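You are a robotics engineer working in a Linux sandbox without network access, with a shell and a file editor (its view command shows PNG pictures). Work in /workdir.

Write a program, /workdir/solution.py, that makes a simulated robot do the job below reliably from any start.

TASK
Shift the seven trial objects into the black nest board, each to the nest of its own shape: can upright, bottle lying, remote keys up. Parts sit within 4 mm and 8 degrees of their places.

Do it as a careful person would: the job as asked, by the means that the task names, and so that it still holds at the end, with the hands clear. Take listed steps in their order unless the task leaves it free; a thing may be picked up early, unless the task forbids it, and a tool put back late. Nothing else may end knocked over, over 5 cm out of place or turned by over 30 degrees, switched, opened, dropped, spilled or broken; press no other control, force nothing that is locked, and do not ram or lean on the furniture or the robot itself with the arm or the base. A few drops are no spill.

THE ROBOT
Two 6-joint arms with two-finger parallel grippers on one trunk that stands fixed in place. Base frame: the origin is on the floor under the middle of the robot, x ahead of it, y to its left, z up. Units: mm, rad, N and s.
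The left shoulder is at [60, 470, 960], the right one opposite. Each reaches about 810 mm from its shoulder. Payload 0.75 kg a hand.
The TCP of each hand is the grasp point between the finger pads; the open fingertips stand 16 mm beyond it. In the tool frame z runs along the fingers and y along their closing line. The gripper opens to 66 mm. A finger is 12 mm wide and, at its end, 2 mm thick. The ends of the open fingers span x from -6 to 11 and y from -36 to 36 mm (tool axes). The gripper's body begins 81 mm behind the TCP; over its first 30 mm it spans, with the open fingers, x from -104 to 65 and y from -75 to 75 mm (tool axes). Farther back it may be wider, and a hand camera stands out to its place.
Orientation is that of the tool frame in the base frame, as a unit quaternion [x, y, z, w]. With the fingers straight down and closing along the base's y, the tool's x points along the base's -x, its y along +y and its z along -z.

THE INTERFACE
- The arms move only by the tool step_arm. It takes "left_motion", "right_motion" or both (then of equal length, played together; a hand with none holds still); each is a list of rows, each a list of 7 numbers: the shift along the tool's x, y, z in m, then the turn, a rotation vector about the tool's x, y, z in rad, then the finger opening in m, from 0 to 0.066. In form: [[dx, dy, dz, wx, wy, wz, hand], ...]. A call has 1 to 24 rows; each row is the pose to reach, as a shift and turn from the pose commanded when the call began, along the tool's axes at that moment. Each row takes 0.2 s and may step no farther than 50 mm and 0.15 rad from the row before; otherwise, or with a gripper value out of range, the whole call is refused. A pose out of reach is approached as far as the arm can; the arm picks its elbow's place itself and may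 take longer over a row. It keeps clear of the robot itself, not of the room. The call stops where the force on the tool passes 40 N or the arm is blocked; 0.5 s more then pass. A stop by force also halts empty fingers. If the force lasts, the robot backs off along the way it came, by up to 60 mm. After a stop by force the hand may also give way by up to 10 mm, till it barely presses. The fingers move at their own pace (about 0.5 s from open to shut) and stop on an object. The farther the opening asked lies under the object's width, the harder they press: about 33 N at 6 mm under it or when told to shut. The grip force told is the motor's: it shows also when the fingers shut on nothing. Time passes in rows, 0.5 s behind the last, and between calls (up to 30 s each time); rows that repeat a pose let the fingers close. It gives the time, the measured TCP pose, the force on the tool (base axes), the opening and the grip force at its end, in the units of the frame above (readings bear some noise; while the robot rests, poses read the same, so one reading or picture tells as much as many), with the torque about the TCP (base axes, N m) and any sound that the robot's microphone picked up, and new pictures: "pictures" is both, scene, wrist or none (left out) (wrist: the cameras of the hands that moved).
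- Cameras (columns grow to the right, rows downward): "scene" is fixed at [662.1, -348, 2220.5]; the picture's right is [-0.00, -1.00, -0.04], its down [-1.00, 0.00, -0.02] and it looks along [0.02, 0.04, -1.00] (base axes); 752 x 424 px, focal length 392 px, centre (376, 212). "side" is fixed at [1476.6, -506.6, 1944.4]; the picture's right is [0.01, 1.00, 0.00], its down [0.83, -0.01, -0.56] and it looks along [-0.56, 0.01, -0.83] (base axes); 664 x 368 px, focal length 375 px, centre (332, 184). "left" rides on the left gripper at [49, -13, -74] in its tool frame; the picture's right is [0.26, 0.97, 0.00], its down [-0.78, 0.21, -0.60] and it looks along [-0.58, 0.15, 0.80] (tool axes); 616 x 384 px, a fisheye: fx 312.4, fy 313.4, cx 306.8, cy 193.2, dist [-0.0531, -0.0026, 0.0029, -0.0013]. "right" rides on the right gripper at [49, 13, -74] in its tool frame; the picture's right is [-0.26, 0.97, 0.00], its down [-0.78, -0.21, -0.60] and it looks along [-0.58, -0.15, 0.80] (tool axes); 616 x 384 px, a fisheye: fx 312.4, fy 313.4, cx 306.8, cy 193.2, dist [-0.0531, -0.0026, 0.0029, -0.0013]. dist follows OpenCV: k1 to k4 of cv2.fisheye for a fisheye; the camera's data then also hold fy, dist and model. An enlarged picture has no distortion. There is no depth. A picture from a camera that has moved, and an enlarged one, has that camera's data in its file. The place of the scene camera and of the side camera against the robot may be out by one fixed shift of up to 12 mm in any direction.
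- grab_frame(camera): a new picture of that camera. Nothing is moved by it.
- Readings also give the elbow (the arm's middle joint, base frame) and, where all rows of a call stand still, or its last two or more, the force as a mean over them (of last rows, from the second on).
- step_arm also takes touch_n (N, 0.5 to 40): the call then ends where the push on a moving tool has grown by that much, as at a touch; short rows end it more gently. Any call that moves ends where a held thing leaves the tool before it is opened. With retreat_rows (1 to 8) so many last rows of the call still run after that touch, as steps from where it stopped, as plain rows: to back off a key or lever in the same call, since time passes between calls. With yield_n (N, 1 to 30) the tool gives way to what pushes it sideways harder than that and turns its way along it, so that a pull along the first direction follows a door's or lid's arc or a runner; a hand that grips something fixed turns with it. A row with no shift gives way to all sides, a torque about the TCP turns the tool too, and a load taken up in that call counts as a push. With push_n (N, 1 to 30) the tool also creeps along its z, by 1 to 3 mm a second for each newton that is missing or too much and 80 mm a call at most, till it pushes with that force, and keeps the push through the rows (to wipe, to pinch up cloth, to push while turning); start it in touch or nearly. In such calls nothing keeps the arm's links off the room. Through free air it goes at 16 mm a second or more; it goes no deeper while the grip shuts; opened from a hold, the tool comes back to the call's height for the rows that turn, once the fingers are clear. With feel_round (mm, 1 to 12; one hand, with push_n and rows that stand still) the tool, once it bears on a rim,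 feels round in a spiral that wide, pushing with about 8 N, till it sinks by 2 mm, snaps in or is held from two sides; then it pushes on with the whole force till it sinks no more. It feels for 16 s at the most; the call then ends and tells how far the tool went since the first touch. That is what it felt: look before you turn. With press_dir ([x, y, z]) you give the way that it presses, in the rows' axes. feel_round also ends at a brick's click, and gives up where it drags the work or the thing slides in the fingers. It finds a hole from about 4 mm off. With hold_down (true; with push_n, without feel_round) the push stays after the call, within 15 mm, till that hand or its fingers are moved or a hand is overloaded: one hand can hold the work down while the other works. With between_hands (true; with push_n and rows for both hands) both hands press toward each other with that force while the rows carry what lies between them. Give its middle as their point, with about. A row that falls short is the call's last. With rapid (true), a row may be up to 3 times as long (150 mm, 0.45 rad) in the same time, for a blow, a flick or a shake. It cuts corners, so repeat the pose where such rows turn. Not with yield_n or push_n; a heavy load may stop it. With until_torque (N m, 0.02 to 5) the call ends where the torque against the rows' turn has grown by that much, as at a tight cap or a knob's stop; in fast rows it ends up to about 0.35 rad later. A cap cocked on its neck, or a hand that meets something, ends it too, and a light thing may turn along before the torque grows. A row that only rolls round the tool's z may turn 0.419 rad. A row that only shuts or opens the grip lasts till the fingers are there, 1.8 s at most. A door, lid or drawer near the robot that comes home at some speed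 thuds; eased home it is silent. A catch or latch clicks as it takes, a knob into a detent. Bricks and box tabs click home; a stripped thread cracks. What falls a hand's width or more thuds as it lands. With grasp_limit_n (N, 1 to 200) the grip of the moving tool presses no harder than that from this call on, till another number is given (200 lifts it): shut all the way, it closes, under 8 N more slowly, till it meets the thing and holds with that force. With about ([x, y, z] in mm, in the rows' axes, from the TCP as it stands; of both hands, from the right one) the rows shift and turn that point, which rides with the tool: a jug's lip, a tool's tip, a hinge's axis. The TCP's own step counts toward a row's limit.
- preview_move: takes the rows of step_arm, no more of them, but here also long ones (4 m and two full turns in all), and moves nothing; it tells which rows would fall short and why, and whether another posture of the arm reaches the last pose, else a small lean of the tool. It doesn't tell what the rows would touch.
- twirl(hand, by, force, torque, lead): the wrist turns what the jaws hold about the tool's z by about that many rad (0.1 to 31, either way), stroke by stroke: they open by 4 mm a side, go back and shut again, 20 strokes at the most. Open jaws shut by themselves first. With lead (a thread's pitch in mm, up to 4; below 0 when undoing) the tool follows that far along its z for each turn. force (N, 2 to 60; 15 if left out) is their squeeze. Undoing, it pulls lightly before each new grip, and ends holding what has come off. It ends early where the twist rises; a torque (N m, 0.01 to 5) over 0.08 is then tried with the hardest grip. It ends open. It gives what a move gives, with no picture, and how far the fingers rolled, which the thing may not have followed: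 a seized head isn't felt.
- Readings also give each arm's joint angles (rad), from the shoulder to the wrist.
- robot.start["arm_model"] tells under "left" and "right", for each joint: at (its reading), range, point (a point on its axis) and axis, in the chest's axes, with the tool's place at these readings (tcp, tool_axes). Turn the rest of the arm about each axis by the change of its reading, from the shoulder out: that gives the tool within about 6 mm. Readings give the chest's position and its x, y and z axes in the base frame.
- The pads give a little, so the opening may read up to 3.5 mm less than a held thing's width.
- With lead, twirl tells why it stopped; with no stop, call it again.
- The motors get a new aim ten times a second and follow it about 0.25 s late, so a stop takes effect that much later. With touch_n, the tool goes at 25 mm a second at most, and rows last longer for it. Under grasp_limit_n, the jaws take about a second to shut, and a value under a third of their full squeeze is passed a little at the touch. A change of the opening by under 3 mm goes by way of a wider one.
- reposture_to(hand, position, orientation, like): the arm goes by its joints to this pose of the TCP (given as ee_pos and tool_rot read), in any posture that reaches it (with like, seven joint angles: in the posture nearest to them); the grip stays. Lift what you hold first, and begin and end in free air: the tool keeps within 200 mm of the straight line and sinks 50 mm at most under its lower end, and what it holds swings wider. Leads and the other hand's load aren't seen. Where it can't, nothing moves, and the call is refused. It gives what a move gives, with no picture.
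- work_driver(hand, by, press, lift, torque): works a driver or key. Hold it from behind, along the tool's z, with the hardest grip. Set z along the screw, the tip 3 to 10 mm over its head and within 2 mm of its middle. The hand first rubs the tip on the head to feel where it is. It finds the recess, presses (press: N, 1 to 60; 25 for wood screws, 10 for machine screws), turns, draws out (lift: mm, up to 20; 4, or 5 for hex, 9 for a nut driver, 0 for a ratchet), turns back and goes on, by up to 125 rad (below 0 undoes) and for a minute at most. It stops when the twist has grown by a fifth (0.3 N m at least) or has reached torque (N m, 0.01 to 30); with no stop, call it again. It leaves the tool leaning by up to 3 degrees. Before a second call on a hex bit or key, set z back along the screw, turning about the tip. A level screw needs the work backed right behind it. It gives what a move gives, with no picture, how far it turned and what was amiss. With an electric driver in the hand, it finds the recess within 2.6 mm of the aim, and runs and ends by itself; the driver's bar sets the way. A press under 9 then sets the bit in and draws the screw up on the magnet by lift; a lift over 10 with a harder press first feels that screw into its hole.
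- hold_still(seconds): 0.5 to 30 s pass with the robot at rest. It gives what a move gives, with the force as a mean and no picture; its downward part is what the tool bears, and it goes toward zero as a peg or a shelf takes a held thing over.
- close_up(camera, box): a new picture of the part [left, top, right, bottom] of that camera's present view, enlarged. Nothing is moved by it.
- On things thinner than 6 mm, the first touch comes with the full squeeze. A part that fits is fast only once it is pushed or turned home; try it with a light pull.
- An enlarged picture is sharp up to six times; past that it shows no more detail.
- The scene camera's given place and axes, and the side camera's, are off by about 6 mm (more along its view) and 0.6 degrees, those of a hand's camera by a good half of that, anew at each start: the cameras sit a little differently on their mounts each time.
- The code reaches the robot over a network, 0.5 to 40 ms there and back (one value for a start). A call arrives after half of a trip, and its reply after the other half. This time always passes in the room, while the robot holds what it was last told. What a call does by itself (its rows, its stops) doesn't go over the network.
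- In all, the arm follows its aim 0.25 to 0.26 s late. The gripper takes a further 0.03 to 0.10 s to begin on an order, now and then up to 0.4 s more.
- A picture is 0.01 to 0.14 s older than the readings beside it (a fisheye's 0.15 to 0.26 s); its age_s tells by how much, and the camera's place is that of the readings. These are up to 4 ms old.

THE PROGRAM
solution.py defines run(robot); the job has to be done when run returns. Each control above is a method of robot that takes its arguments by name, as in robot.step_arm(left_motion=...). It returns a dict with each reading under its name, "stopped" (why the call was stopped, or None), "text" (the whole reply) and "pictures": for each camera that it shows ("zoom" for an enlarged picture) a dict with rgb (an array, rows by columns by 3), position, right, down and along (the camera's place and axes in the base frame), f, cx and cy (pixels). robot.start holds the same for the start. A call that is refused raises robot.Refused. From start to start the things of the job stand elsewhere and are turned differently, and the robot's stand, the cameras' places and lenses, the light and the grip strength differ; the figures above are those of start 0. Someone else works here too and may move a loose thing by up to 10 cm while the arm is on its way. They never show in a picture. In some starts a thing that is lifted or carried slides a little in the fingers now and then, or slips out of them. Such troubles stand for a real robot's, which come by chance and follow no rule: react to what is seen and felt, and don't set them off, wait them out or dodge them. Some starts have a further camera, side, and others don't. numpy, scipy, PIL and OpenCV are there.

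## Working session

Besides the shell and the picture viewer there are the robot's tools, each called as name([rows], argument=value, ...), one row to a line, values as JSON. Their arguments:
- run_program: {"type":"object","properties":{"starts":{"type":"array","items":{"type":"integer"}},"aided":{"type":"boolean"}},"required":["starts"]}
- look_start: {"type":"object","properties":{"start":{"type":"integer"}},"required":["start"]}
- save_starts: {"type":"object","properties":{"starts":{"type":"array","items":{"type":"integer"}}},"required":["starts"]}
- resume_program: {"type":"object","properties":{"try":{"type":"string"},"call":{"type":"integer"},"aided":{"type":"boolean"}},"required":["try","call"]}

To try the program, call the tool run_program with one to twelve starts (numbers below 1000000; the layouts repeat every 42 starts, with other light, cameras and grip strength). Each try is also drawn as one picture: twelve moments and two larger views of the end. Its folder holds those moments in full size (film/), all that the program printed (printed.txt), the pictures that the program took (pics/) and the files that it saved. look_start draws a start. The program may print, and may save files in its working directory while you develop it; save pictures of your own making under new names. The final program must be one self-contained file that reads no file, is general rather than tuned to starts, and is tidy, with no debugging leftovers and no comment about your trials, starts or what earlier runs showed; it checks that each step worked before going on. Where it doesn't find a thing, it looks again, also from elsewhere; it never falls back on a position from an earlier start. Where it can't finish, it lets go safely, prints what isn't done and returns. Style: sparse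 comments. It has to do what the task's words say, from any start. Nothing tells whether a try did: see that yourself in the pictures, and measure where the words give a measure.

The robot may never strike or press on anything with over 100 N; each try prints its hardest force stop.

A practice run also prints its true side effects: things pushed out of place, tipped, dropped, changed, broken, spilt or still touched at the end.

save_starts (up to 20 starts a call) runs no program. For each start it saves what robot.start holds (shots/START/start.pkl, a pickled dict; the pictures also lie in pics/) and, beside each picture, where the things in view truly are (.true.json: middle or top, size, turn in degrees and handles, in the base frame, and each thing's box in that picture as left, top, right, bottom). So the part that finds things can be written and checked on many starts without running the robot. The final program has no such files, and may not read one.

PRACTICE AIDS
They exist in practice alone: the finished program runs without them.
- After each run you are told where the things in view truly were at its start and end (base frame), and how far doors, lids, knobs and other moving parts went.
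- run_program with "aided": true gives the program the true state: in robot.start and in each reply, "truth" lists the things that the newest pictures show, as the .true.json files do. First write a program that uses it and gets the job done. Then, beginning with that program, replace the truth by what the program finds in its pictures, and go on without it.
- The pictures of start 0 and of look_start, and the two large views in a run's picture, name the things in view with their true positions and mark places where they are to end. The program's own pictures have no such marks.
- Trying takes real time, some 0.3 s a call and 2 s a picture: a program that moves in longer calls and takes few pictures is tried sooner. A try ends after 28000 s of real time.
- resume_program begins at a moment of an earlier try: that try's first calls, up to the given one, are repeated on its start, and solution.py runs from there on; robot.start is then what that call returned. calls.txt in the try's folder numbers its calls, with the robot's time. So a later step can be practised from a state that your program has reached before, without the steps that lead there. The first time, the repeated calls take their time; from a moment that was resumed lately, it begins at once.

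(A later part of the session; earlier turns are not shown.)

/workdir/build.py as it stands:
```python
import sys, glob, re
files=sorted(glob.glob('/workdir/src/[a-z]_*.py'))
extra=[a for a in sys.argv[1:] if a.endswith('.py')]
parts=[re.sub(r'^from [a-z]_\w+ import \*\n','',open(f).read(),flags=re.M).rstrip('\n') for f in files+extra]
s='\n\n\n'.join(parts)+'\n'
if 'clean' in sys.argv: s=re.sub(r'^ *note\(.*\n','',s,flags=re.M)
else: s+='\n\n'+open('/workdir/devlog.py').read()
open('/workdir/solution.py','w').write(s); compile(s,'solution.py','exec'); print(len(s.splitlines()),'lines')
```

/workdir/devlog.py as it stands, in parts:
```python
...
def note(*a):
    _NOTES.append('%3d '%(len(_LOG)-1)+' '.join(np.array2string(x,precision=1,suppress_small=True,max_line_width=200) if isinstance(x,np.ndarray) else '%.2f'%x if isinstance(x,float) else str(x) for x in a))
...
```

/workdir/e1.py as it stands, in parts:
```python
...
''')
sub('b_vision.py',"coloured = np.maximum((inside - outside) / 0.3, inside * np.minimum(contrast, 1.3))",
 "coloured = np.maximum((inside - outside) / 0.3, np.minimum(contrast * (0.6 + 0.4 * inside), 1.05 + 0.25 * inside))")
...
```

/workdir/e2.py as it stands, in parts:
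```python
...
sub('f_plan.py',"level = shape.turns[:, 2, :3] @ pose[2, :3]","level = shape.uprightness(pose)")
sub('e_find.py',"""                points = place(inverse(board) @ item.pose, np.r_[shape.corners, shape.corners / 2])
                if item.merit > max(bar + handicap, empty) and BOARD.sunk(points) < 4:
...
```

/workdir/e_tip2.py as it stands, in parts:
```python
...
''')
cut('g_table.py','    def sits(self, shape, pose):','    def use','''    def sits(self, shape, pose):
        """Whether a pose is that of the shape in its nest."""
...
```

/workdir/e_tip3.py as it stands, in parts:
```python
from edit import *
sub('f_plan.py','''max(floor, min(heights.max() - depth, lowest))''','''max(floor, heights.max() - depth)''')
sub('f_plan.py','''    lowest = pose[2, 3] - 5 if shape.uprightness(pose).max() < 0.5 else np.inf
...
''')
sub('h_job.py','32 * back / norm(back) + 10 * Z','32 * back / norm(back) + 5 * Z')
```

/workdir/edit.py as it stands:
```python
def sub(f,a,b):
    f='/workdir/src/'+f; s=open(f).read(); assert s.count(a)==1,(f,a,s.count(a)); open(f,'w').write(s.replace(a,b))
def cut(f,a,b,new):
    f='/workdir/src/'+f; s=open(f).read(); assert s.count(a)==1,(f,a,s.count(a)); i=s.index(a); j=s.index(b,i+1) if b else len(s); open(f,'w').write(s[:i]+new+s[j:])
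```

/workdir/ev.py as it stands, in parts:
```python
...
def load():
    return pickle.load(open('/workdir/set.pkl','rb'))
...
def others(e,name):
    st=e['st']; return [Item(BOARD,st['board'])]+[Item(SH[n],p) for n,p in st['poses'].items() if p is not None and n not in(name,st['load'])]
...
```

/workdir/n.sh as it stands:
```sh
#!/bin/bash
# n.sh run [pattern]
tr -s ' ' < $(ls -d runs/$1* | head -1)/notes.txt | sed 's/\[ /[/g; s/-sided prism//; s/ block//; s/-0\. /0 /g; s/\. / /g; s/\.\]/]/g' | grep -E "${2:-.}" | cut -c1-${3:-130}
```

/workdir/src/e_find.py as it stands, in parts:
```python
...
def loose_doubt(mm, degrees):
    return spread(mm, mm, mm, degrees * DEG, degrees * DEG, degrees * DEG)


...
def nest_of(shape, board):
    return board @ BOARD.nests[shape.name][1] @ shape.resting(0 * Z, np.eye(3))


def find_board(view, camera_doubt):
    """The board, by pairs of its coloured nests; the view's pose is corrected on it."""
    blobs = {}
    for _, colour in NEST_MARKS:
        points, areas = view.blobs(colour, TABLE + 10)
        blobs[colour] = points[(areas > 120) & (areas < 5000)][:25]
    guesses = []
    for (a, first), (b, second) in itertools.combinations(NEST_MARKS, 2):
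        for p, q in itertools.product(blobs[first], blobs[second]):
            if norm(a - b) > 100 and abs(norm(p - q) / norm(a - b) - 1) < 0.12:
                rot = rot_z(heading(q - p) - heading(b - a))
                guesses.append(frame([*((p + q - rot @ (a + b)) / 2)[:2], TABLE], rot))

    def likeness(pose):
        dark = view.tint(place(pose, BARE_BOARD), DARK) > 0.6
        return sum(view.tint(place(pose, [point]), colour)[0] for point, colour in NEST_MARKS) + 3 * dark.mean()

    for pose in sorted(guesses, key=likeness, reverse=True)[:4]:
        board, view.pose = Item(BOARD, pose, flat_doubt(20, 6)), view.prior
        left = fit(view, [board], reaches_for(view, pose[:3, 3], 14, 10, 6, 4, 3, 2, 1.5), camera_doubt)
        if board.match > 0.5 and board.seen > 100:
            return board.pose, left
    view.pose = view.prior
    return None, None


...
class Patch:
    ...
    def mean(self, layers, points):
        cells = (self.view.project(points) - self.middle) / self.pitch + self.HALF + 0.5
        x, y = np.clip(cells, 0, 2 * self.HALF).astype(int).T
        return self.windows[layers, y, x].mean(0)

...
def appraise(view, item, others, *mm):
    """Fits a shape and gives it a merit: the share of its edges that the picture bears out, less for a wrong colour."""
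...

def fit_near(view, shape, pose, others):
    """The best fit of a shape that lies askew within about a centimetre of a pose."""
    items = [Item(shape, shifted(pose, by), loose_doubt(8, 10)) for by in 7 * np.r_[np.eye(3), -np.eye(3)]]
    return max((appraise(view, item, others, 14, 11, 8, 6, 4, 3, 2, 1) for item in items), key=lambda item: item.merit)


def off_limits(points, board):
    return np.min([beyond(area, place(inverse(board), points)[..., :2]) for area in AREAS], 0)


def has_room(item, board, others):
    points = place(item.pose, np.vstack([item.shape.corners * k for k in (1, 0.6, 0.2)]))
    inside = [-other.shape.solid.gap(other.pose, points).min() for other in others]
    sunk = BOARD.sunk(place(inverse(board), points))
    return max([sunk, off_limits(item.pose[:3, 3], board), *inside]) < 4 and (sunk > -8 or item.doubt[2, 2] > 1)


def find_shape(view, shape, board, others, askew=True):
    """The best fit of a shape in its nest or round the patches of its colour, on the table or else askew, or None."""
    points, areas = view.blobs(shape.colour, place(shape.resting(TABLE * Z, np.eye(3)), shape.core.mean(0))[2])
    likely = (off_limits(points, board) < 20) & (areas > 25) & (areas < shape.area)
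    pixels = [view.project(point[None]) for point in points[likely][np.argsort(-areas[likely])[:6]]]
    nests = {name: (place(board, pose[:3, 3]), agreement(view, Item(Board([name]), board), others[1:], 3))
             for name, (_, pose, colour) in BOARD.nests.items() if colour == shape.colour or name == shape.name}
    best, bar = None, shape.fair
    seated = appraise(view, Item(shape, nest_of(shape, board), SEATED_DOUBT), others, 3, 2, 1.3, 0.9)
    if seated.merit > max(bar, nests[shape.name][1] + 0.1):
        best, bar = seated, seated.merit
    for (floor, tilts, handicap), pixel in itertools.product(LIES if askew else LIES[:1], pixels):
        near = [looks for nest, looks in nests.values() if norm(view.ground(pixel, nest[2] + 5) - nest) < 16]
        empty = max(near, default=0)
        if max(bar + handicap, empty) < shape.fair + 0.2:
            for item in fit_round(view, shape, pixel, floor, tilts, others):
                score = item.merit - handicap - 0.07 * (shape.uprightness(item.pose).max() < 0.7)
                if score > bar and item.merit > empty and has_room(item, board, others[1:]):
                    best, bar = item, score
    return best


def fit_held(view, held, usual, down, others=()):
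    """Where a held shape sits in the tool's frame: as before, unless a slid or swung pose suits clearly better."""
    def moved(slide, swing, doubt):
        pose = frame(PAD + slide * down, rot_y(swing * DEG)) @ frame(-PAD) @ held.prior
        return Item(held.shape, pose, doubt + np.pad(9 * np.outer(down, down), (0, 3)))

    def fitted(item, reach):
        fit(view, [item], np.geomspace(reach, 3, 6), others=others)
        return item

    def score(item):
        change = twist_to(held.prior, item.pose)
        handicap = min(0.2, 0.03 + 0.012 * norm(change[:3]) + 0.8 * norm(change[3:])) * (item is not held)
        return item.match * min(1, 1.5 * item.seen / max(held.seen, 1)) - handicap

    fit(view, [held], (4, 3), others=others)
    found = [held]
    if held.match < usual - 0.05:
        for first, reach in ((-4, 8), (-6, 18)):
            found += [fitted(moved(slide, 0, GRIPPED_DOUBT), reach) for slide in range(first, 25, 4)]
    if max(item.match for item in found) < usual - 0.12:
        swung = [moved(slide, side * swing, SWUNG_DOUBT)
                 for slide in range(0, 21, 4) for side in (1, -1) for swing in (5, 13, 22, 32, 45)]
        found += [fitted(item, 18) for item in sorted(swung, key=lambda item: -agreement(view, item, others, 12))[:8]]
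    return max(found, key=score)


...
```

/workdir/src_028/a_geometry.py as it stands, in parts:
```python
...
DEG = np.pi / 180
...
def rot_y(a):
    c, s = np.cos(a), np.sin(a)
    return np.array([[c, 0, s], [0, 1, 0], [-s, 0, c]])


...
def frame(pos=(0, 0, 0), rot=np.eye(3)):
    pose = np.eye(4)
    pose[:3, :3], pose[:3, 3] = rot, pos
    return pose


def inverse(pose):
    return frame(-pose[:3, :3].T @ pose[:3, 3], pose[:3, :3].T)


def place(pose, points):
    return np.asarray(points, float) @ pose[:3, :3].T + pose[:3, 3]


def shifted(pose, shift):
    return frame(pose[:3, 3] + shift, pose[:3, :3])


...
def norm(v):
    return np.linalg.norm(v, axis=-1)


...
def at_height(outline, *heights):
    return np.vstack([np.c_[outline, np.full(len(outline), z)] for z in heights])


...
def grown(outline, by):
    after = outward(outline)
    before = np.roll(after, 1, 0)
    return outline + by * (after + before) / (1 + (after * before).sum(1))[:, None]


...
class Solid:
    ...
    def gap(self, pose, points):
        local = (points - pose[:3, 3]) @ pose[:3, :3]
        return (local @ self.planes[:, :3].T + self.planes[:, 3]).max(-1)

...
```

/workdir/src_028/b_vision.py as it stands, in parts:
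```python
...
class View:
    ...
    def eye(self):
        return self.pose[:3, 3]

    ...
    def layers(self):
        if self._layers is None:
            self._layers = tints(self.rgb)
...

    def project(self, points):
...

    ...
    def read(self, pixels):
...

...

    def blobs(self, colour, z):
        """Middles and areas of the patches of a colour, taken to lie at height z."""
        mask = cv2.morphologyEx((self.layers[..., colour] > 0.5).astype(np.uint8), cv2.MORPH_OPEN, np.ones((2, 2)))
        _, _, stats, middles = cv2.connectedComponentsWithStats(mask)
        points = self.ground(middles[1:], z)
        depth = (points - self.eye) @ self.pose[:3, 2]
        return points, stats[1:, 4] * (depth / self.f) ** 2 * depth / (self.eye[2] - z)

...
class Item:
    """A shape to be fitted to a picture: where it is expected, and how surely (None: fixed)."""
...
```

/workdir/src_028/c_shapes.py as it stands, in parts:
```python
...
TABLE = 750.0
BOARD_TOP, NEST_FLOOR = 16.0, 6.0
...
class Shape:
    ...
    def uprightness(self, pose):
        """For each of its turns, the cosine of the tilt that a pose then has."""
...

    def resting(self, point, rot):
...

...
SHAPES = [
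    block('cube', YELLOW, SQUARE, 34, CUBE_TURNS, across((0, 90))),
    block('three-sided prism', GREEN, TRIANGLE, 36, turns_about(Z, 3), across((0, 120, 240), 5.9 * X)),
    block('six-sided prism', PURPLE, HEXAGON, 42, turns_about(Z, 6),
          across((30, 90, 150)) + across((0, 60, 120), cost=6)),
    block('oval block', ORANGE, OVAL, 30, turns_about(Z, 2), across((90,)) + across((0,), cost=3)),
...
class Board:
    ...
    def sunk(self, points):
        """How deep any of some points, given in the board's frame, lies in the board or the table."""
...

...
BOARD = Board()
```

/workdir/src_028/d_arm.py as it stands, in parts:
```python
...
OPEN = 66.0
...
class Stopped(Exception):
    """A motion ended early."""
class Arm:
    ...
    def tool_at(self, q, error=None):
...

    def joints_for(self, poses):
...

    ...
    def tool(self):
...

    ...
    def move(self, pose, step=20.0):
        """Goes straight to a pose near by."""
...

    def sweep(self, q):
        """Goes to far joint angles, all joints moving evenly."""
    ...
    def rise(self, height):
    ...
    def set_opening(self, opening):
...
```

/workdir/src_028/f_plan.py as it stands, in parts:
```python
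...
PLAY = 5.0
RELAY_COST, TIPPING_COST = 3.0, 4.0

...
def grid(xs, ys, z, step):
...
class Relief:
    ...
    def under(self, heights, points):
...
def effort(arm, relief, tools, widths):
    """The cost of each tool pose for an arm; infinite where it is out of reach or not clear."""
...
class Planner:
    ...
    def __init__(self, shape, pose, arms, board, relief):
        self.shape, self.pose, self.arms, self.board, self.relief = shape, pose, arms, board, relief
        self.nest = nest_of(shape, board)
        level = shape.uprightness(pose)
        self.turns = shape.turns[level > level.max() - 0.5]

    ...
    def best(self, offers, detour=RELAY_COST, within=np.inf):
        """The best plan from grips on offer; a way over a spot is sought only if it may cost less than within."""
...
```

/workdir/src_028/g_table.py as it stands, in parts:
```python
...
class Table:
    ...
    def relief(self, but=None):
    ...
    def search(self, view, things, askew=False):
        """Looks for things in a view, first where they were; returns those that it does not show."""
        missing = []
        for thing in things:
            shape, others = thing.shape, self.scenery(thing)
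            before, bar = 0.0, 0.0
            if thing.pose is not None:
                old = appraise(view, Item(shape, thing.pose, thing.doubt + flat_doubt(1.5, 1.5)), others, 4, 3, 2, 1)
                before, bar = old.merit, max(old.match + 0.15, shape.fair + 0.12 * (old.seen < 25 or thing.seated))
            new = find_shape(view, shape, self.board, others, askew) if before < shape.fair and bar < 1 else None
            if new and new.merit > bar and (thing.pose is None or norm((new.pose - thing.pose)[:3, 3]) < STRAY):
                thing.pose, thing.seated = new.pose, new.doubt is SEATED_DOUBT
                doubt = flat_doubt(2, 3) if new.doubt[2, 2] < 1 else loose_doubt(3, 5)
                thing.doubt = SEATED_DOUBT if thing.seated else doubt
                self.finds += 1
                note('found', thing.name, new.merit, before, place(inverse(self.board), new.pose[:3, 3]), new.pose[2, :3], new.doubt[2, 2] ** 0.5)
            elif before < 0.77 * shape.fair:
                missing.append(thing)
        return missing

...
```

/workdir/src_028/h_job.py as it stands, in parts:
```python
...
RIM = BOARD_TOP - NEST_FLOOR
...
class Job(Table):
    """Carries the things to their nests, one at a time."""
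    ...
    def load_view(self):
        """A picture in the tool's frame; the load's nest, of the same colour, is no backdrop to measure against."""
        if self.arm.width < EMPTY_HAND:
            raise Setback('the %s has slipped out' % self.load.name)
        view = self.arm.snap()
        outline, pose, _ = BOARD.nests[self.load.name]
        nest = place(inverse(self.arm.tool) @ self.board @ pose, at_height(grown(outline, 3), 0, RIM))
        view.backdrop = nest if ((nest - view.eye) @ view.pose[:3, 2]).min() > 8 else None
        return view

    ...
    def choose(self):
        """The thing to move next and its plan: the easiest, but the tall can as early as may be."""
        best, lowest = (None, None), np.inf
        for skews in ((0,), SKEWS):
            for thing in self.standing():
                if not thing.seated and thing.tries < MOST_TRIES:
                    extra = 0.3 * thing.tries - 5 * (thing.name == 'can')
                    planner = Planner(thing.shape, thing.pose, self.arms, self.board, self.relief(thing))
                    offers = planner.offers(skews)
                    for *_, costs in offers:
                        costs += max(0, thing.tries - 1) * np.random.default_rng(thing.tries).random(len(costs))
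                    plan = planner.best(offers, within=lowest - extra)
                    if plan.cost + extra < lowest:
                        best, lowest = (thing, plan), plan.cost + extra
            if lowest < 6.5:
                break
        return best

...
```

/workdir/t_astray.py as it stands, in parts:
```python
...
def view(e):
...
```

View /workdir/v/a.png

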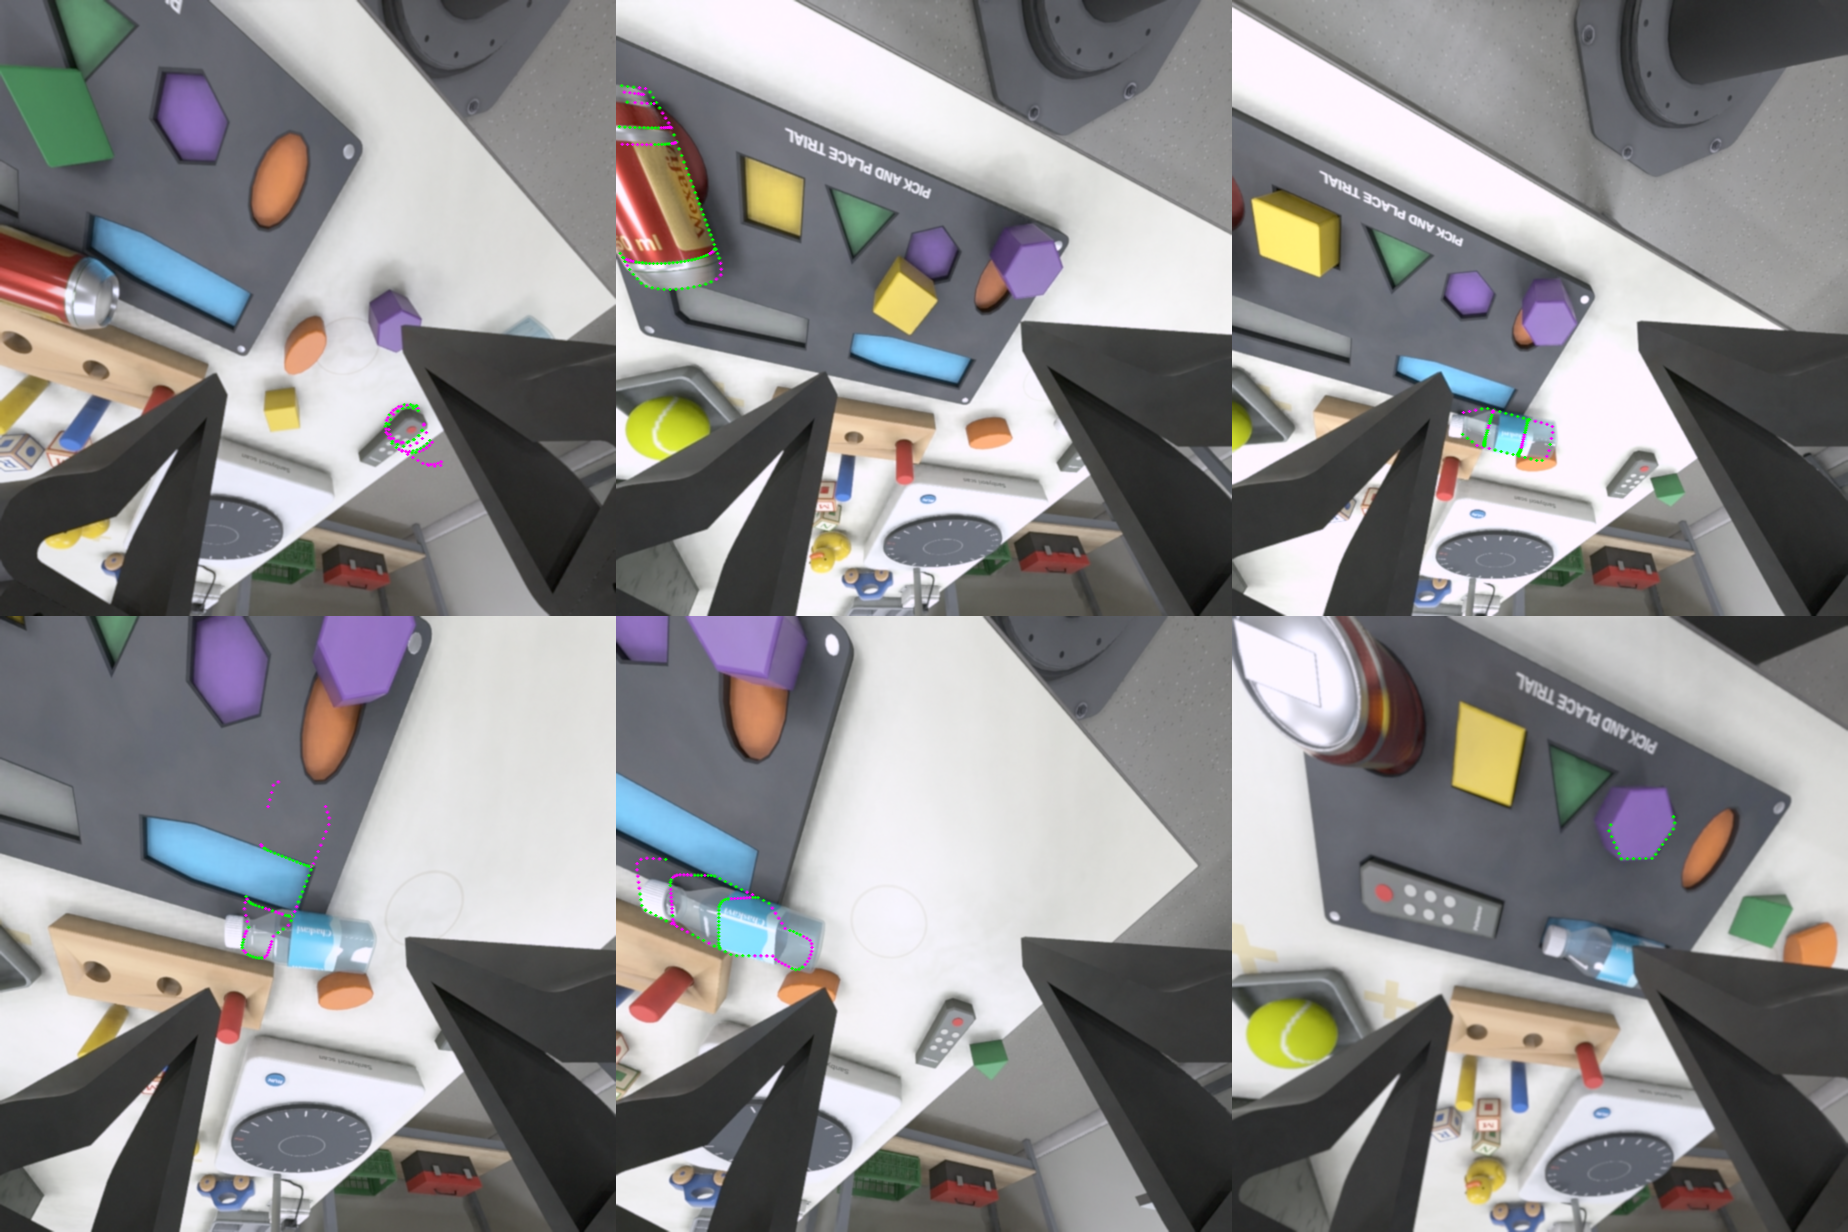

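```bash
cd /workdir && cat > /tmp/e.py <<'E'
import sys; sys.path.insert(0,'/workdir')
from edit import *
sub('b_vision.py','''    def blobs(self, colour, z):
        """Middles and areas of the patches of a colour, taken to lie at height z."""
        mask = cv2.morphologyEx((self.layers[..., colour] > 0.5).astype(np.uint8), cv2.MORPH_OPEN, np.ones((2, 2)))
''','''    def blobs(self, colour, z, but=()):
        """Middles and areas of the patches of a colour, taken to lie at height z, but for some convex regions."""
        mask = cv2.morphologyEx((self.layers[..., colour] > 0.5).astype(np.uint8), cv2.MORPH_OPEN, np.ones((2, 2)))
        for corners in but:
            cv2.fillConvexPoly(mask, cv2.convexHull(self.project(corners).clip(-9999, 9999).astype(np.int32)), 0)
''')
sub('e_find.py','''def find_board(view''','''def hollow_of(shape, board):
    outline, pose, _ = BOARD.nests[shape.name]
    return place(board @ pose, at_height(grown(outline, 3), 0, BOARD_TOP - NEST_FLOOR))


def find_board(view''')
cut('e_find.py','def find_shape(','''    nests = {name''','''def seeds(view, shape, board, askew):
    """Pixels at which the shape's colour shows; beside its nest, that colour may run into the nest's own."""
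    height, found = place(shape.resting(TABLE * Z, np.eye(3)), shape.core.mean(0))[2], []
    for but in ([], [hollow_of(shape, board)])[:1 + askew]:
        points, areas = view.blobs(shape.colour, height, but)
        likely = (off_limits(points, board) < 20) & (areas > (150 if but else 25)) & (areas < shape.area)
        points = points[likely][np.argsort(-areas[likely])[:6]]
        found += [point for point in points if all(norm(point - other) > 8 for other in found)]
    return [view.project(point[None]) for point in found]


def find_shape(view, shape, board, others, askew=True):
    """The best fit of a shape in its nest or round the patches of its colour, on the table or else askew, or None."""
    pixels = seeds(view, shape, board, askew)
''')
sub('h_job.py','''        outline, pose, _ = BOARD.nests[self.load.name]
        nest = place(inverse(self.arm.tool) @ self.board @ pose, at_height(grown(outline, 3), 0, RIM))
''','''        nest = hollow_of(self.load.shape, inverse(self.arm.tool) @ self.board)
''')
E
python3 /tmp/e.py; python3 t_astray.py src > /tmp/a1.txt; grep -v ' ok ' /tmp/a1.txt; grep bottl /tmp/a1.txt
```

```text
018_start50 64 can none None None
018_start50 321 three none None None
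018_start51 82 can none None None
023_start107 13 six-s off 0.97 [ 0.76 11.19 -7.73]
GHOST 025_start107 164 remote 0.96 [ 50.02 -75.    15.5 ]
Counter({'ok': 48, 'clear': 41, 'none': 3, 'off': 1, 'ghost': 1}) 309.13226985931396
018_start51 190 bottl ok 0.87 [ 0.54  0.89 -0.37]
018_start51 192 bottl ok 0.88 [-0.14  0.76 -0.38]
018_start51 194 bottl ok 0.86 [ 0.24  0.62 -0.37]
018_start51 201 bottl ok 0.89 [ 0.07  0.32 -0.39]
```

```bash
cd /workdir && cat > /tmp/e.py <<'E'
import sys; sys.path.insert(0,'/workdir')
from edit import *
cut('e_find.py','def fit_near(','def off_limits(','')
sub('e_find.py','''def fit_held(''','''def find_near(view, shape, pose, board, others):
    """The best fit of a shape that lies askew within about a centimetre of a pose away from its nest, or None."""
    if norm((pose - nest_of(shape, board))[:3, 3]) < 16:
        return None
    items = [Item(shape, shifted(pose, by), loose_doubt(8, 10)) for by in 7 * np.r_[np.eye(3), -np.eye(3)]]
    items = [appraise(view, item, others, 14, 11, 8, 6, 4, 3, 2, 1) for item in items]
    return max((item for item in items if has_room(item, board, others[1:])), key=lambda item: item.merit, default=None)


def fit_held(''')
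sub('g_table.py','''            before, bar = 0.0, 0.0
''','''            before, bar, new = 0.0, 0.0, None
''')
sub('g_table.py','''            new = find_shape(view, shape, self.board, others, askew) if before < shape.fair and bar < 1 else None
''','''            if before < shape.fair and bar < 1:
                new = find_shape(view, shape, self.board, others, askew)
                if new is None and askew and thing.pose is not None:
                    new = find_near(view, shape, thing.pose, self.board, others)
''')
sub('f_plan.py','''RELAY_COST, TIPPING_COST = 3.0, 4.0''','''RELAY_COST, TIPPING_COST, COVERED_COST = 3.0, 4.0, 25.0''')
sub('f_plan.py','''        level = shape.uprightness(pose)
''','''        self.footprint = grid((-60, 60), (-27, 27), 0, 7)
        self.footprint = self.footprint[shape.solid.gap(frame(), self.footprint) < 4]
        self.covered = relief.under(relief.tight, place(self.nest, self.footprint)).max() + self.nest[2, 3] > board[2, 3] + BOARD_TOP + 5
        level = shape.uprightness(pose)
''')
E
grep -n "def gap" -A8 src/a_geometry.py
```

```text
115:    def gap(self, pose, points):
116-        local = (points - pose[:3, 3]) @ pose[:3, :3]
117-        return (local @ self.planes[:, :3].T + self.planes[:, 3]).max(-1)
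118-
119-    def crossing(self, starts, ways, margin=0.0):
120-        """Where lines enter and leave the body, in lengths of their directions."""
121-        height = starts @ self.planes[:, :3].T + self.planes[:, 3] - margin
122-        rate = ways @ self.planes[:, :3].T + 1e-9
123-        t = -height / rate
```

```bash
cd /workdir && python3 - <<'E'
s=open('/tmp/e.py').read()
i=s.index("sub('f_plan.py','''        level")
s=s[:i]+'''
sub('f_plan.py',"""        level = shape.uprightness(pose)
""","""        foot = grid((-60, 60), (-27, 27), 0, 7)
        self.foot = foot[shape.solid.gap(frame(), foot) < 4]
        rim = place(self.nest, self.foot) * [1, 1, 0] + (board[2, 3] + BOARD_TOP) * Z
        self.covered = relief.under(relief.tight, rim).max() > 5
        level = shape.uprightness(pose)
""")
sub('f_plan.py',"""        foot = grid((-60, 60), (-27, 27), 0, 7)
        foot = foot[self.shape.solid.gap(frame(), foot) < 4]
        feet = foot @""","""        feet = self.foot @""")
sub('f_plan.py',"""        return effort(arm, self.relief, tools, widths) + np.where(lift > 6.5, np.inf, 0.1 * lift)
""","""        extra = np.where(lift > 6.5, np.inf, 0.1 * lift) + COVERED_COST * self.covered
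        return effort(arm, self.relief, tools, widths) + extra
""")
sub('h_job.py',"""        \\"\\"\\"The thing to move next and its plan: the easiest, but the tall can as early as may be.\\"\\"\\"
""","""        \\"\\"\\"The thing to move next and its plan: the easiest, but the tall can and strays on the board early.\\"\\"\\"
""")
sub('h_job.py',"""                    extra = 0.3 * thing.tries - 5 * (thing.name == 'can')
""","""                    stray = place(thing.pose, thing.shape.corners)[:, 2].min() > TABLE + 3
                    extra = 0.3 * thing.tries - 5 * (thing.name == 'can') - 8 * stray
""")
'''
open('/tmp/e.py','w').write(s)
E
python3 /tmp/e.py && python3 build.py && grep -n "stray\|covered" src/*.py
```

```text
1753 lines
src/f_plan.py:127:        self.covered = relief.under(relief.tight, rim).max() > 5
src/f_plan.py:139:        extra = np.where(lift > 6.5, np.inf, 0.1 * lift) + COVERED_COST * self.covered
src/h_job.py:181:        """The thing to move next and its plan: the easiest, but the tall can and strays on the board early."""
src/h_job.py:186:                    stray = place(thing.pose, thing.shape.corners)[:, 2].min() > TABLE + 3
src/h_job.py:187:                    extra = 0.3 * thing.tries - 5 * (thing.name == 'can') - 8 * stray
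```

```bash
cd /workdir && python3 - <<'E'
from edit import *
sub('h_job.py',"            if lowest < 6.5:\n","            if best[1] and best[1].cost < 6.5:\n")
E
python3 build.py
```

```text
1753 lines
```

resume_program(try="028_start70", call=44, aided=true)

```text
start 70: the program ran to its end; ended at 525 s after 252 calls; force stops 0; side effects: none; picture: runs/029_start70/film.png
truly, at the start (base frame, mm): mini can middle [384.0, 15.0, 794.0], turned -118.0 degrees; mini bottle middle [403.0, 152.0, 768.0], turned 169.0 degrees; mini remote middle [551.0, 120.0, 759.0], turned 87.0 degrees; wooden cube middle [517.0, -12.0, 767.0], turned 68.0 degrees; three-sided prism middle [456.0, 43.0, 768.0], turned -84.0 degrees; six-sided prism middle [454.0, -40.0, 771.0], turned 177.0 degrees; oval block middle [495.0, 152.0, 765.0], turned -11.0 degrees; wooden peg middle [593.0, -120.0, 793.0], turned -90.0 degrees; peg board middle [595.0, -180.0, 764.0], turned -88.0 degrees; wooden peg middle [660.0, -178.0, 785.0], turned -90.0 degrees
truly, at the end (base frame, mm): mini can middle [389.0, -338.0, 800.0], turned -136.0 degrees; mini bottle middle [482.0, -144.0, 774.0], turned 96.0 degrees; mini remote middle [483.0, -294.0, 765.0], turned -90.0 degrees; wooden cube middle [389.0, -272.0, 773.0], turned -90.0 degrees; three-sided prism middle [379.0, -221.0, 774.0], turned 150.0 degrees; six-sided prism middle [387.0, -161.0, 777.0], turned -150.0 degrees; oval block middle [389.0, -102.0, 771.0], turned -90.0 degrees
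truly, parts that move: turntable run button slides from 0 (shut) to 2 (open) mm: -0 at the start, -0 to -0 on the way, -0 at the end; turntable platter turns from 0 (shut) to 360 (open) degrees: 0 at the start, 0 to 0 on the way, 0 at the end
All seven objects are in their nests.
```

```bash
cd /workdir && ./n.sh 029_start70 'PLAN|TROUBLE|found can|missing|MISS' 200 | head -40; cat x_drop.py
```

```text
 10 found can 0.82 0.00 [-44.3 -117.4 50.4] [0 0 1] 0.70
 10 missing []
 10 PLAN six right 0.24 True [-6 0]
 36 PLAN three right 1.16 True [18 -0]
 61 PLAN cube right 1.46 True [24 -0.1]
 87 PLAN bottle left 3.15 False [0 0]
113 PLAN bottle right 0.12 True [-6 -0]
140 PLAN oval left 3.78 False [0 -0.1]
164 PLAN oval right 0.73 True [0 -0]
191 PLAN remote left 4.64 False [18 0.1]
217 PLAN remote right 0.59 True [0 -0]
_DROPPED=set(); _old_travel=Job.travel
def _travel(job,pose):
    arm=job.arm
    if job.load and job.load.name not in _DROPPED:
        _DROPPED.add(job.load.name)
        rng=np.random.default_rng(int(abs(arm.q).sum()*1e4)); f=rng.uniform(0.25,0.95); sweep=arm.sweep
        def bad(q):
            del arm.sweep
            mid=arm.q+f*(q-arm.q); pose=arm.tool_at(mid)
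            sweep(mid)
            a=rng.uniform(0,1)
            if a<0.7:
                arm.rise(25)
                for s in rng.permutation([1,-1]):
                    tilted=arm.tool@frame(rot=rot_y(s*rng.uniform(25,50)*DEG)); j,far=arm.joints_for(tilted)
                    if far<590 and 0.3<j[4]<2.05 and j[1]<1.13 and job.sunk(job.relief(),tilted[None])<0: arm.move(tilted); break
            note('SABOTAGE',job.load.name,place(inverse(job.board),(arm.tool@job.held.pose)[:3,3]))
            arm.set_opening(OPEN); arm.rise(30); arm.set_opening(0)
            raise Stopped('dropped on purpose')
        arm.sweep=bad
    _old_travel(job,pose)
Job.travel=_travel
```

```bash
cd /workdir && cat > x_drop3.py <<'E'
_DROPPED=None; _old_travel=Job.travel
def _travel(job,pose):
    global _DROPPED
    arm=job.arm
    if _DROPPED is None:
        rng=np.random.default_rng(int(abs(job.board[:2,3]).sum()*1e3))
        _DROPPED=set(rng.permutation([s.name for s in SHAPES if s.name!='can'])[:4])
    if job.load and job.load.name not in _DROPPED and job.plan.to_nest:
        _DROPPED.add(job.load.name)
        rng=np.random.default_rng(int(abs(arm.q).sum()*1e4)); f=rng.uniform(0.55,0.97); sweep=arm.sweep
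        def bad(q):
            del arm.sweep
            mid=arm.q+f*(q-arm.q); pose=arm.tool_at(mid)
            sweep(mid)
            if job.load.name=='can' or rng.uniform()<0.4:
                arm.rise(15)
                for s in rng.permutation([1,-1]):
                    tilted=arm.tool@frame(rot=rot_y(s*rng.uniform(20,35)*DEG)); j,far=arm.joints_for(tilted)
                    if far<590 and 0.3<j[4]<2.05 and j[1]<1.13 and job.sunk(job.relief(),tilted[None])<0: arm.move(tilted); break
            note('SABOTAGE',job.load.name,place(inverse(job.board),(arm.tool@job.held.pose)[:3,3]))
            arm.set_opening(OPEN); arm.rise(30); arm.set_opening(0)
            raise Stopped('dropped on purpose')
        arm.sweep=bad
    _old_travel(job,pose)
Job.travel=_travel
E
python3 build.py x_drop3.py
```

```text
1780 lines
```

run_program(starts=[72,73,75,77,79,81,82,83], aided=true)

```text
start 72: the program ran to its end; ended at 575 s after 297 calls; force stops 0; side effects: none; picture: runs/030_start72/film.png
truly, at the start (base frame, mm): mini can middle [329.0, -56.0, 794.0], turned 124.0 degrees; mini bottle middle [409.0, 36.0, 768.0], turned -164.0 degrees; mini remote middle [558.0, 11.0, 759.0], turned 56.0 degrees; wooden cube middle [483.0, -99.0, 767.0], turned 66.0 degrees; three-sided prism middle [406.0, -75.0, 768.0], turned -58.0 degrees; six-sided prism middle [415.0, -144.0, 771.0], turned -165.0 degrees; oval block middle [564.0, -116.0, 765.0], turned 86.0 degrees; wooden peg middle [593.0, -220.0, 793.0], turned -90.0 degrees; peg board middle [595.0, -280.0, 764.0], turned -88.0 degrees; wooden peg middle [660.0, -278.0, 785.0], turned -90.0 degrees; wooden peg middle [667.0, -338.0, 785.0], turned -90.0 degrees; tennis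 ball middle [587.0, -509.0, 787.0], turned -86.0 degrees; small grey tray middle [587.0, -509.0, 761.0], turned -86.0 degrees; turntable run button middle [688.0, -155.0, 790.0], slid to -0.0 (shut 0.0, open 2.0)
truly, at the end (base frame, mm): mini can middle [390.0, -436.0, 800.0], turned 29.0 degrees; mini bottle middle [481.0, -246.0, 774.0], turned 96.0 degrees; mini remote middle [482.0, -396.0, 765.0], turned -90.0 degrees; wooden cube middle [387.0, -371.0, 773.0], turned -61.0 degrees; three-sided prism middle [380.0, -321.0, 774.0], turned 151.0 degrees; six-sided prism middle [388.0, -260.0, 777.0], turned -150.0 degrees; oval block middle [387.0, -202.0, 771.0], turned -90.0 degrees; tennis ball middle [587.0, -509.0, 787.0], turned -86.0 degrees; small grey tray middle [587.0, -509.0, 761.0], turned -86.0 degrees
truly, parts that move: turntable run button slides from 0 (shut) to 2 (open) mm: -0 at the start, -0 to -0 on the way, -0 at the end; turntable platter turns from 0 (shut) to 360 (open) degrees: 0 at the start, 0 to 0 on the way, 0 at the end
Setback: dropped on purpose
Setback: dropped on purpose
Setback: dropped on purpose
Setback: stopped in row 6 (right hand): the held thing left the tool; the commanded pose is now the measured one
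All seven objects are in their nests.

start 73: the program ran to its end; ended at 730 s after 365 calls; force stops 0; side effects: none; picture: runs/030_start73/film.png
truly, at the start (base frame, mm): mini can middle [261.0, 90.0, 794.0], turned -178.0 degrees; mini bottle middle [275.0, 196.0, 768.0], turned -175.0 degrees; mini remote middle [441.0, 110.0, 759.0], turned 177.0 degrees; wooden cube middle [360.0, 50.0, 767.0], turned -64.0 degrees; three-sided prism middle [332.0, 121.0, 768.0], turned 99.0 degrees; six-sided prism middle [250.0, 4.0, 771.0], turned -22.0 degrees; oval block middle [494.0, 20.0, 765.0], turned 14.0 degrees; wooden peg middle [493.0, -70.0, 793.0], turned -90.0 degrees; peg board middle [495.0, -130.0, 764.0], turned -88.0 degrees; turntable run button middle [588.0, -5.0, 790.0], slid to -0.0 (shut 0.0, open 2.0); wooden peg middle [560.0, -128.0, 785.0], turned -90.0 degrees; tennis ball middle [497.0, -303.0, 787.0], turned -74.0 degrees; wooden peg middle [567.0, -188.0, 785.0], turned -90.0 degrees; small grey tray middle [497.0, -303.0, 761.0], turned -74.0 degrees
truly, at the end (base frame, mm): mini can middle [289.0, -284.0, 800.0], turned -126.0 degrees; mini bottle middle [382.0, -94.0, 774.0], turned 95.0 degrees; mini remote middle [383.0, -245.0, 765.0], turned -90.0 degrees; wooden cube middle [288.0, -223.0, 773.0], turned -180.0 degrees; three-sided prism middle [279.0, -160.0, 774.0], turned -150.0 degrees; six-sided prism middle [288.0, -110.0, 777.0], turned -151.0 degrees; oval block middle [288.0, -53.0, 771.0], turned 90.0 degrees; tennis ball middle [497.0, -303.0, 787.0], turned -74.0 degrees; small grey tray middle [497.0, -303.0, 761.0], turned -74.0 degrees
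truly, parts that move: turntable run button slides from 0 (shut) to 2 (open) mm: -0 at the start, -0 to -0 on the way, -0 at the end; turntable platter turns from 0 (shut) to 360 (open) degrees: 0 at the start, 0 to 0 on the way, 0 at the end
Setback: dropped on purpose
Setback: dropped on purpose
Setback: stopped in row 10 (left hand): the held thing left the tool; the commanded pose is now the measured one
Setback: dropped on purpose
All seven objects are in their nests.

start 75: the program ran to its end; ended at 697 s after 369 calls; force stops 0; side effects: none; picture: runs/030_start75/film.png
truly, at the start (base frame, mm): mini can middle [312.0, 61.0, 794.0], turned -57.0 degrees; mini bottle middle [376.0, 140.0, 768.0], turned 176.0 degrees; mini remote middle [509.0, 111.0, 759.0], turned -54.0 degrees; wooden cube middle [408.0, -8.0, 767.0], turned -41.0 degrees; three-sided prism middle [406.0, 72.0, 768.0], turned 149.0 degrees; six-sided prism middle [304.0, -44.0, 771.0], turned 28.0 degrees; oval block middle [485.0, 20.0, 765.0], turned 99.0 degrees; wooden peg middle [543.0, -120.0, 793.0], turned -90.0 degrees; peg board middle [545.0, -180.0, 764.0], turned -88.0 degrees; wooden peg middle [610.0, -178.0, 785.0], turned -90.0 degrees; tennis ball middle [547.0, -343.0, 787.0], turned -90.0 degrees; wooden peg middle [617.0, -238.0, 785.0], turned -90.0 degrees; small grey tray middle [547.0, -343.0, 761.0], turned -90.0 degrees; turntable run button middle [638.0, -55.0, 790.0], slid to -0.0 (shut 0.0, open 2.0)
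truly, at the end (base frame, mm): mini can middle [337.0, -338.0, 800.0], turned -94.0 degrees; mini bottle middle [432.0, -146.0, 774.0], turned 96.0 degrees; mini remote middle [432.0, -295.0, 765.0], turned -89.0 degrees; wooden cube middle [339.0, -272.0, 773.0], turned 180.0 degrees; three-sided prism middle [329.0, -211.0, 774.0], turned 30.0 degrees; six-sided prism middle [338.0, -159.0, 777.0], turned 30.0 degrees; oval block middle [338.0, -102.0, 771.0], turned 90.0 degrees; tennis ball middle [547.0, -343.0, 787.0], turned -90.0 degrees
truly, parts that move: turntable run button slides from 0 (shut) to 2 (open) mm: -0 at the start, -0 to -0 on the way, -0 at the end; turntable platter turns from 0 (shut) to 360 (open) degrees: 0 at the start, 0 to 0 on the way, 0 at the end
Setback: dropped on purpose
Setback: dropped on purpose
Setback: dropped on purpose
Setback: the remote is not where it was
All seven objects are in their nests.

start 77: the program ran to its end; ended at 614 s after 337 calls; force stops 0; side effects: none; picture: runs/030_start77/film.png
truly, at the start (base frame, mm): mini can middle [365.0, 8.0, 794.0], turned -172.0 degrees; mini bottle middle [356.0, 122.0, 768.0], turned -175.0 degrees; mini remote middle [496.0, 139.0, 759.0], turned 179.0 degrees; wooden cube middle [296.0, 63.0, 767.0], turned -3.0 degrees; three-sided prism middle [459.0, 8.0, 768.0], turned -55.0 degrees; six-sided prism middle [289.0, -25.0, 771.0], turned -50.0 degrees; oval block middle [542.0, 22.0, 765.0], turned 62.0 degrees; wooden peg middle [543.0, -120.0, 793.0], turned -90.0 degrees; peg board middle [545.0, -180.0, 764.0], turned -88.0 degrees; wooden peg middle [610.0, -178.0, 785.0], turned -90.0 degrees; turntable run button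 middle [638.0, -55.0, 790.0], slid to -0.0 (shut 0.0, open 2.0); wooden peg middle [617.0, -238.0, 785.0], turned -90.0 degrees; tennis ball middle [541.0, -393.0, 787.0], turned -102.0 degrees; small grey tray middle [541.0, -393.0, 761.0], turned -102.0 degrees; letter block middle [705.0, -195.0, 767.0], turned -78.0 degrees; turntable platter middle [780.0, 25.0, 796.0], turned to 0.0 degrees (shut 0.0, open 360.0)
truly, at the end (base frame, mm): mini can middle [340.0, -336.0, 800.0], turned 155.0 degrees; mini bottle middle [432.0, -145.0, 774.0], turned 96.0 degrees; mini remote middle [431.0, -294.0, 765.0], turned -90.0 degrees; wooden cube middle [338.0, -271.0, 773.0], turned 86.0 degrees; three-sided prism middle [329.0, -222.0, 774.0], turned 150.0 degrees; six-sided prism middle [338.0, -160.0, 777.0], turned -35.0 degrees; oval block middle [338.0, -102.0, 771.0], turned -90.0 degrees; tennis ball middle [541.0, -393.0, 787.0], turned -102.0 degrees; small grey tray middle [541.0, -393.0, 761.0], turned -102.0 degrees
truly, parts that move: turntable run button slides from 0 (shut) to 2 (open) mm: -0 at the start, -0 to -0 on the way, -0 at the end; turntable platter turns from 0 (shut) to 360 (open) degrees: 0 at the start, 0 to 0 on the way, 0 at the end
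Setback: dropped on purpose
Setback: dropped on purpose
Setback: dropped on purpose
All seven objects are in their nests.

start 79: the program ran to its end; ended at 852 s after 374 calls; force stops 0; side effects: none; picture: runs/030_start79/film.png
truly, at the start (base frame, mm): mini can middle [272.0, 109.0, 794.0], turned 5.0 degrees; mini bottle middle [308.0, 202.0, 768.0], turned -168.0 degrees; mini remote middle [442.0, 144.0, 759.0], turned 54.0 degrees; wooden cube middle [367.0, 14.0, 767.0], turned -61.0 degrees; three-sided prism middle [337.0, 116.0, 768.0], turned 87.0 degrees; six-sided prism middle [292.0, 10.0, 771.0], turned 35.0 degrees; oval block middle [490.0, 14.0, 765.0], turned -30.0 degrees; wooden peg middle [493.0, -70.0, 793.0], turned -90.0 degrees; peg board middle [495.0, -130.0, 764.0], turned -88.0 degrees; wooden peg middle [560.0, -128.0, 785.0], turned -90.0 degrees; wooden peg middle [567.0, -188.0, 785.0], turned -90.0 degrees; turntable run button middle [588.0, -5.0, 790.0], slid to -0.0 (shut 0.0, open 2.0); tennis ball middle [521.0, -355.0, 787.0], turned -122.0 degrees; small grey tray middle [521.0, -355.0, 761.0], turned -122.0 degrees; letter block middle [655.0, -145.0, 767.0], turned -78.0 degrees
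truly, at the end (base frame, mm): mini can middle [289.0, -287.0, 800.0], turned -160.0 degrees; mini bottle middle [383.0, -94.0, 774.0], turned 97.0 degrees; mini remote middle [382.0, -244.0, 765.0], turned -90.0 degrees; wooden cube middle [287.0, -223.0, 773.0], turned 88.0 degrees; three-sided prism middle [278.0, -171.0, 774.0], turned 150.0 degrees; six-sided prism middle [288.0, -111.0, 777.0], turned 30.0 degrees; oval block middle [288.0, -52.0, 771.0], turned -90.0 degrees; tennis ball middle [521.0, -355.0, 787.0], turned -122.0 degrees; small grey tray middle [521.0, -355.0, 761.0], turned -122.0 degrees
truly, parts that move: turntable run button slides from 0 (shut) to 2 (open) mm: -0 at the start, -0 to -0 on the way, -0 at the end; turntable platter turns from 0 (shut) to 360 (open) degrees: 0 at the start, 0 to 0 on the way, 0 at the end
Setback: dropped on purpose
Setback: dropped on purpose
Setback: dropped on purpose
All seven objects are in their nests.

start 81: the program ran to its end; ended at 951 s after 432 calls; force stops 0; side effects: none; picture: runs/030_start81/film.png
truly, at the start (base frame, mm): mini can middle [359.0, -25.0, 794.0], turned 166.0 degrees; mini bottle middle [347.0, 137.0, 768.0], turned 166.0 degrees; mini remote middle [513.0, 59.0, 759.0], turned -52.0 degrees; wooden cube middle [415.0, 66.0, 767.0], turned -39.0 degrees; three-sided prism middle [504.0, -40.0, 768.0], turned 30.0 degrees; six-sided prism middle [322.0, 50.0, 771.0], turned -170.0 degrees; oval block middle [547.0, 159.0, 765.0], turned 116.0 degrees; wooden peg middle [543.0, -120.0, 793.0], turned -90.0 degrees; peg board middle [545.0, -180.0, 764.0], turned -88.0 degrees; wooden peg middle [610.0, -178.0, 785.0], turned -90.0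 degrees; wooden peg middle [617.0, -238.0, 785.0], turned -90.0 degrees; turntable run button middle [638.0, -55.0, 790.0], slid to -0.0 (shut 0.0, open 2.0); tennis ball middle [573.0, -357.0, 787.0], turned -96.0 degrees; small grey tray middle [573.0, -357.0, 761.0], turned -96.0 degrees
truly, at the end (base frame, mm): mini can middle [337.0, -337.0, 800.0], turned 95.0 degrees; mini bottle middle [432.0, -146.0, 774.0], turned 95.0 degrees; mini remote middle [431.0, -295.0, 765.0], turned -90.0 degrees; wooden cube middle [338.0, -272.0, 773.0], turned 0.0 degrees; three-sided prism middle [330.0, -212.0, 774.0], turned 30.0 degrees; six-sided prism middle [339.0, -159.0, 777.0], turned -150.0 degrees; oval block middle [338.0, -101.0, 771.0], turned -90.0 degrees; tennis ball middle [573.0, -357.0, 787.0], turned -96.0 degrees
truly, parts that move: turntable run button slides from 0 (shut) to 2 (open) mm: -0 at the start, -0 to -0 on the way, -0 at the end; turntable platter turns from 0 (shut) to 360 (open) degrees: 0 at the start, 0 to 0 on the way, 0 at the end
Setback: dropped on purpose
Setback: stopped in row 5 (right hand): the held thing left the tool; the commanded pose is now the measured one
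Setback: dropped on purpose
Setback: the three-sided prism is not gripped well
Setback: the can is not where it was
Setback: dropped on purpose
All seven objects are in their nests.

start 82: the program ran to its end; ended at 881 s after 408 calls; force stops 0; side effects: none; picture: runs/030_start82/film.png
truly, at the start (base frame, mm): mini can middle [380.0, -44.0, 794.0], turned 70.0 degrees; mini bottle middle [333.0, 39.0, 768.0], turned -173.0 degrees; mini remote middle [509.0, 7.0, 759.0], turned 5.0 degrees; wooden cube middle [486.0, 62.0, 767.0], turned -2.0 degrees; three-sided prism middle [294.0, -112.0, 768.0], turned 87.0 degrees; six-sided prism middle [397.0, -122.0, 771.0], turned 40.0 degrees; oval block middle [530.0, -96.0, 765.0], turned -68.0 degrees; wooden peg middle [543.0, -220.0, 793.0], turned -90.0 degrees; turntable run button middle [638.0, -155.0, 790.0], slid to -0.0 (shut 0.0, open 2.0); peg board middle [545.0, -280.0, 764.0], turned -88.0 degrees; wooden peg middle [610.0, -278.0, 785.0], turned -90.0 degrees
truly, at the end (base frame, mm): mini can middle [338.0, -436.0, 800.0], turned -71.0 degrees; mini bottle middle [432.0, -245.0, 774.0], turned 96.0 degrees; mini remote middle [490.0, -326.0, 760.0], turned -86.0 degrees; wooden cube middle [337.0, -373.0, 773.0], turned 0.0 degrees; three-sided prism middle [329.0, -312.0, 774.0], turned 30.0 degrees; six-sided prism middle [337.0, -261.0, 777.0], turned 29.0 degrees; oval block middle [337.0, -203.0, 771.0], turned -90.0 degrees; tennis ball middle [534.0, -446.0, 787.0], turned -82.0 degrees; small grey tray middle [534.0, -446.0, 761.0], turned -82.0 degrees
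truly, parts that move: turntable run button slides from 0 (shut) to 2 (open) mm: -0 at the start, -0 to -0 on the way, -0 at the end; turntable platter turns from 0 (shut) to 360 (open) degrees: 0 at the start, 0 to 0 on the way, 0 at the end
Setback: dropped on purpose
Setback: the can is not where it was
Setback: dropped on purpose
Setback: dropped on purpose
Not in their nests: remote

start 83: the program ran to its end; ended at 735 s after 377 calls; force stops 0; side effects: none; picture: runs/030_start83/film.png
truly, at the start (base frame, mm): mini can middle [314.0, 71.0, 794.0], turned -67.0 degrees; mini bottle middle [333.0, 160.0, 768.0], turned -177.0 degrees; mini remote middle [483.0, 187.0, 759.0], turned -7.0 degrees; wooden cube middle [411.0, 67.0, 767.0], turned 148.0 degrees; three-sided prism middle [500.0, 125.0, 768.0], turned -81.0 degrees; six-sided prism middle [325.0, -32.0, 771.0], turned -94.0 degrees; oval block middle [493.0, 55.0, 765.0], turned 4.0 degrees; wooden peg middle [543.0, -120.0, 793.0], turned -90.0 degrees; peg board middle [545.0, -180.0, 764.0], turned -88.0 degrees; wooden peg middle [610.0, -178.0, 785.0], turned -90.0 degrees; turntable run button middle [638.0, -55.0, 790.0], slid to -0.0 (shut 0.0, open 2.0); wooden peg middle [617.0, -238.0, 785.0], turned -90.0 degrees; turntable platter middle [780.0, 25.0, 796.0], turned to 0.0 degrees (shut 0.0, open 360.0); letter block middle [705.0, -195.0, 767.0], turned -78.0 degrees; tennis ball middle [592.0, -380.0, 787.0], turned -95.0 degrees
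truly, at the end (base frame, mm): mini can middle [339.0, -335.0, 800.0], turned -103.0 degrees; mini bottle middle [432.0, -145.0, 774.0], turned 97.0 degrees; mini remote middle [433.0, -282.0, 771.0], turned -90.0 degrees; wooden cube middle [339.0, -272.0, 773.0], turned 90.0 degrees; three-sided prism middle [328.0, -223.0, 774.0], turned 150.0 degrees; six-sided prism middle [338.0, -161.0, 777.0], turned -90.0 degrees; oval block middle [338.0, -102.0, 771.0], turned 90.0 degrees; tennis ball middle [592.0, -380.0, 787.0], turned -95.0 degrees
truly, parts that move: turntable run button slides from 0 (shut) to 2 (open) mm: -0 at the start, -0 to -0 on the way, -0 at the end; turntable platter turns from 0 (shut) to 360 (open) degrees: 0 at the start, 0 to 0 on the way, 0 at the end
Setback: dropped on purpose
Setback: dropped on purpose
Setback: dropped on purpose
Not in their nests: remote
```

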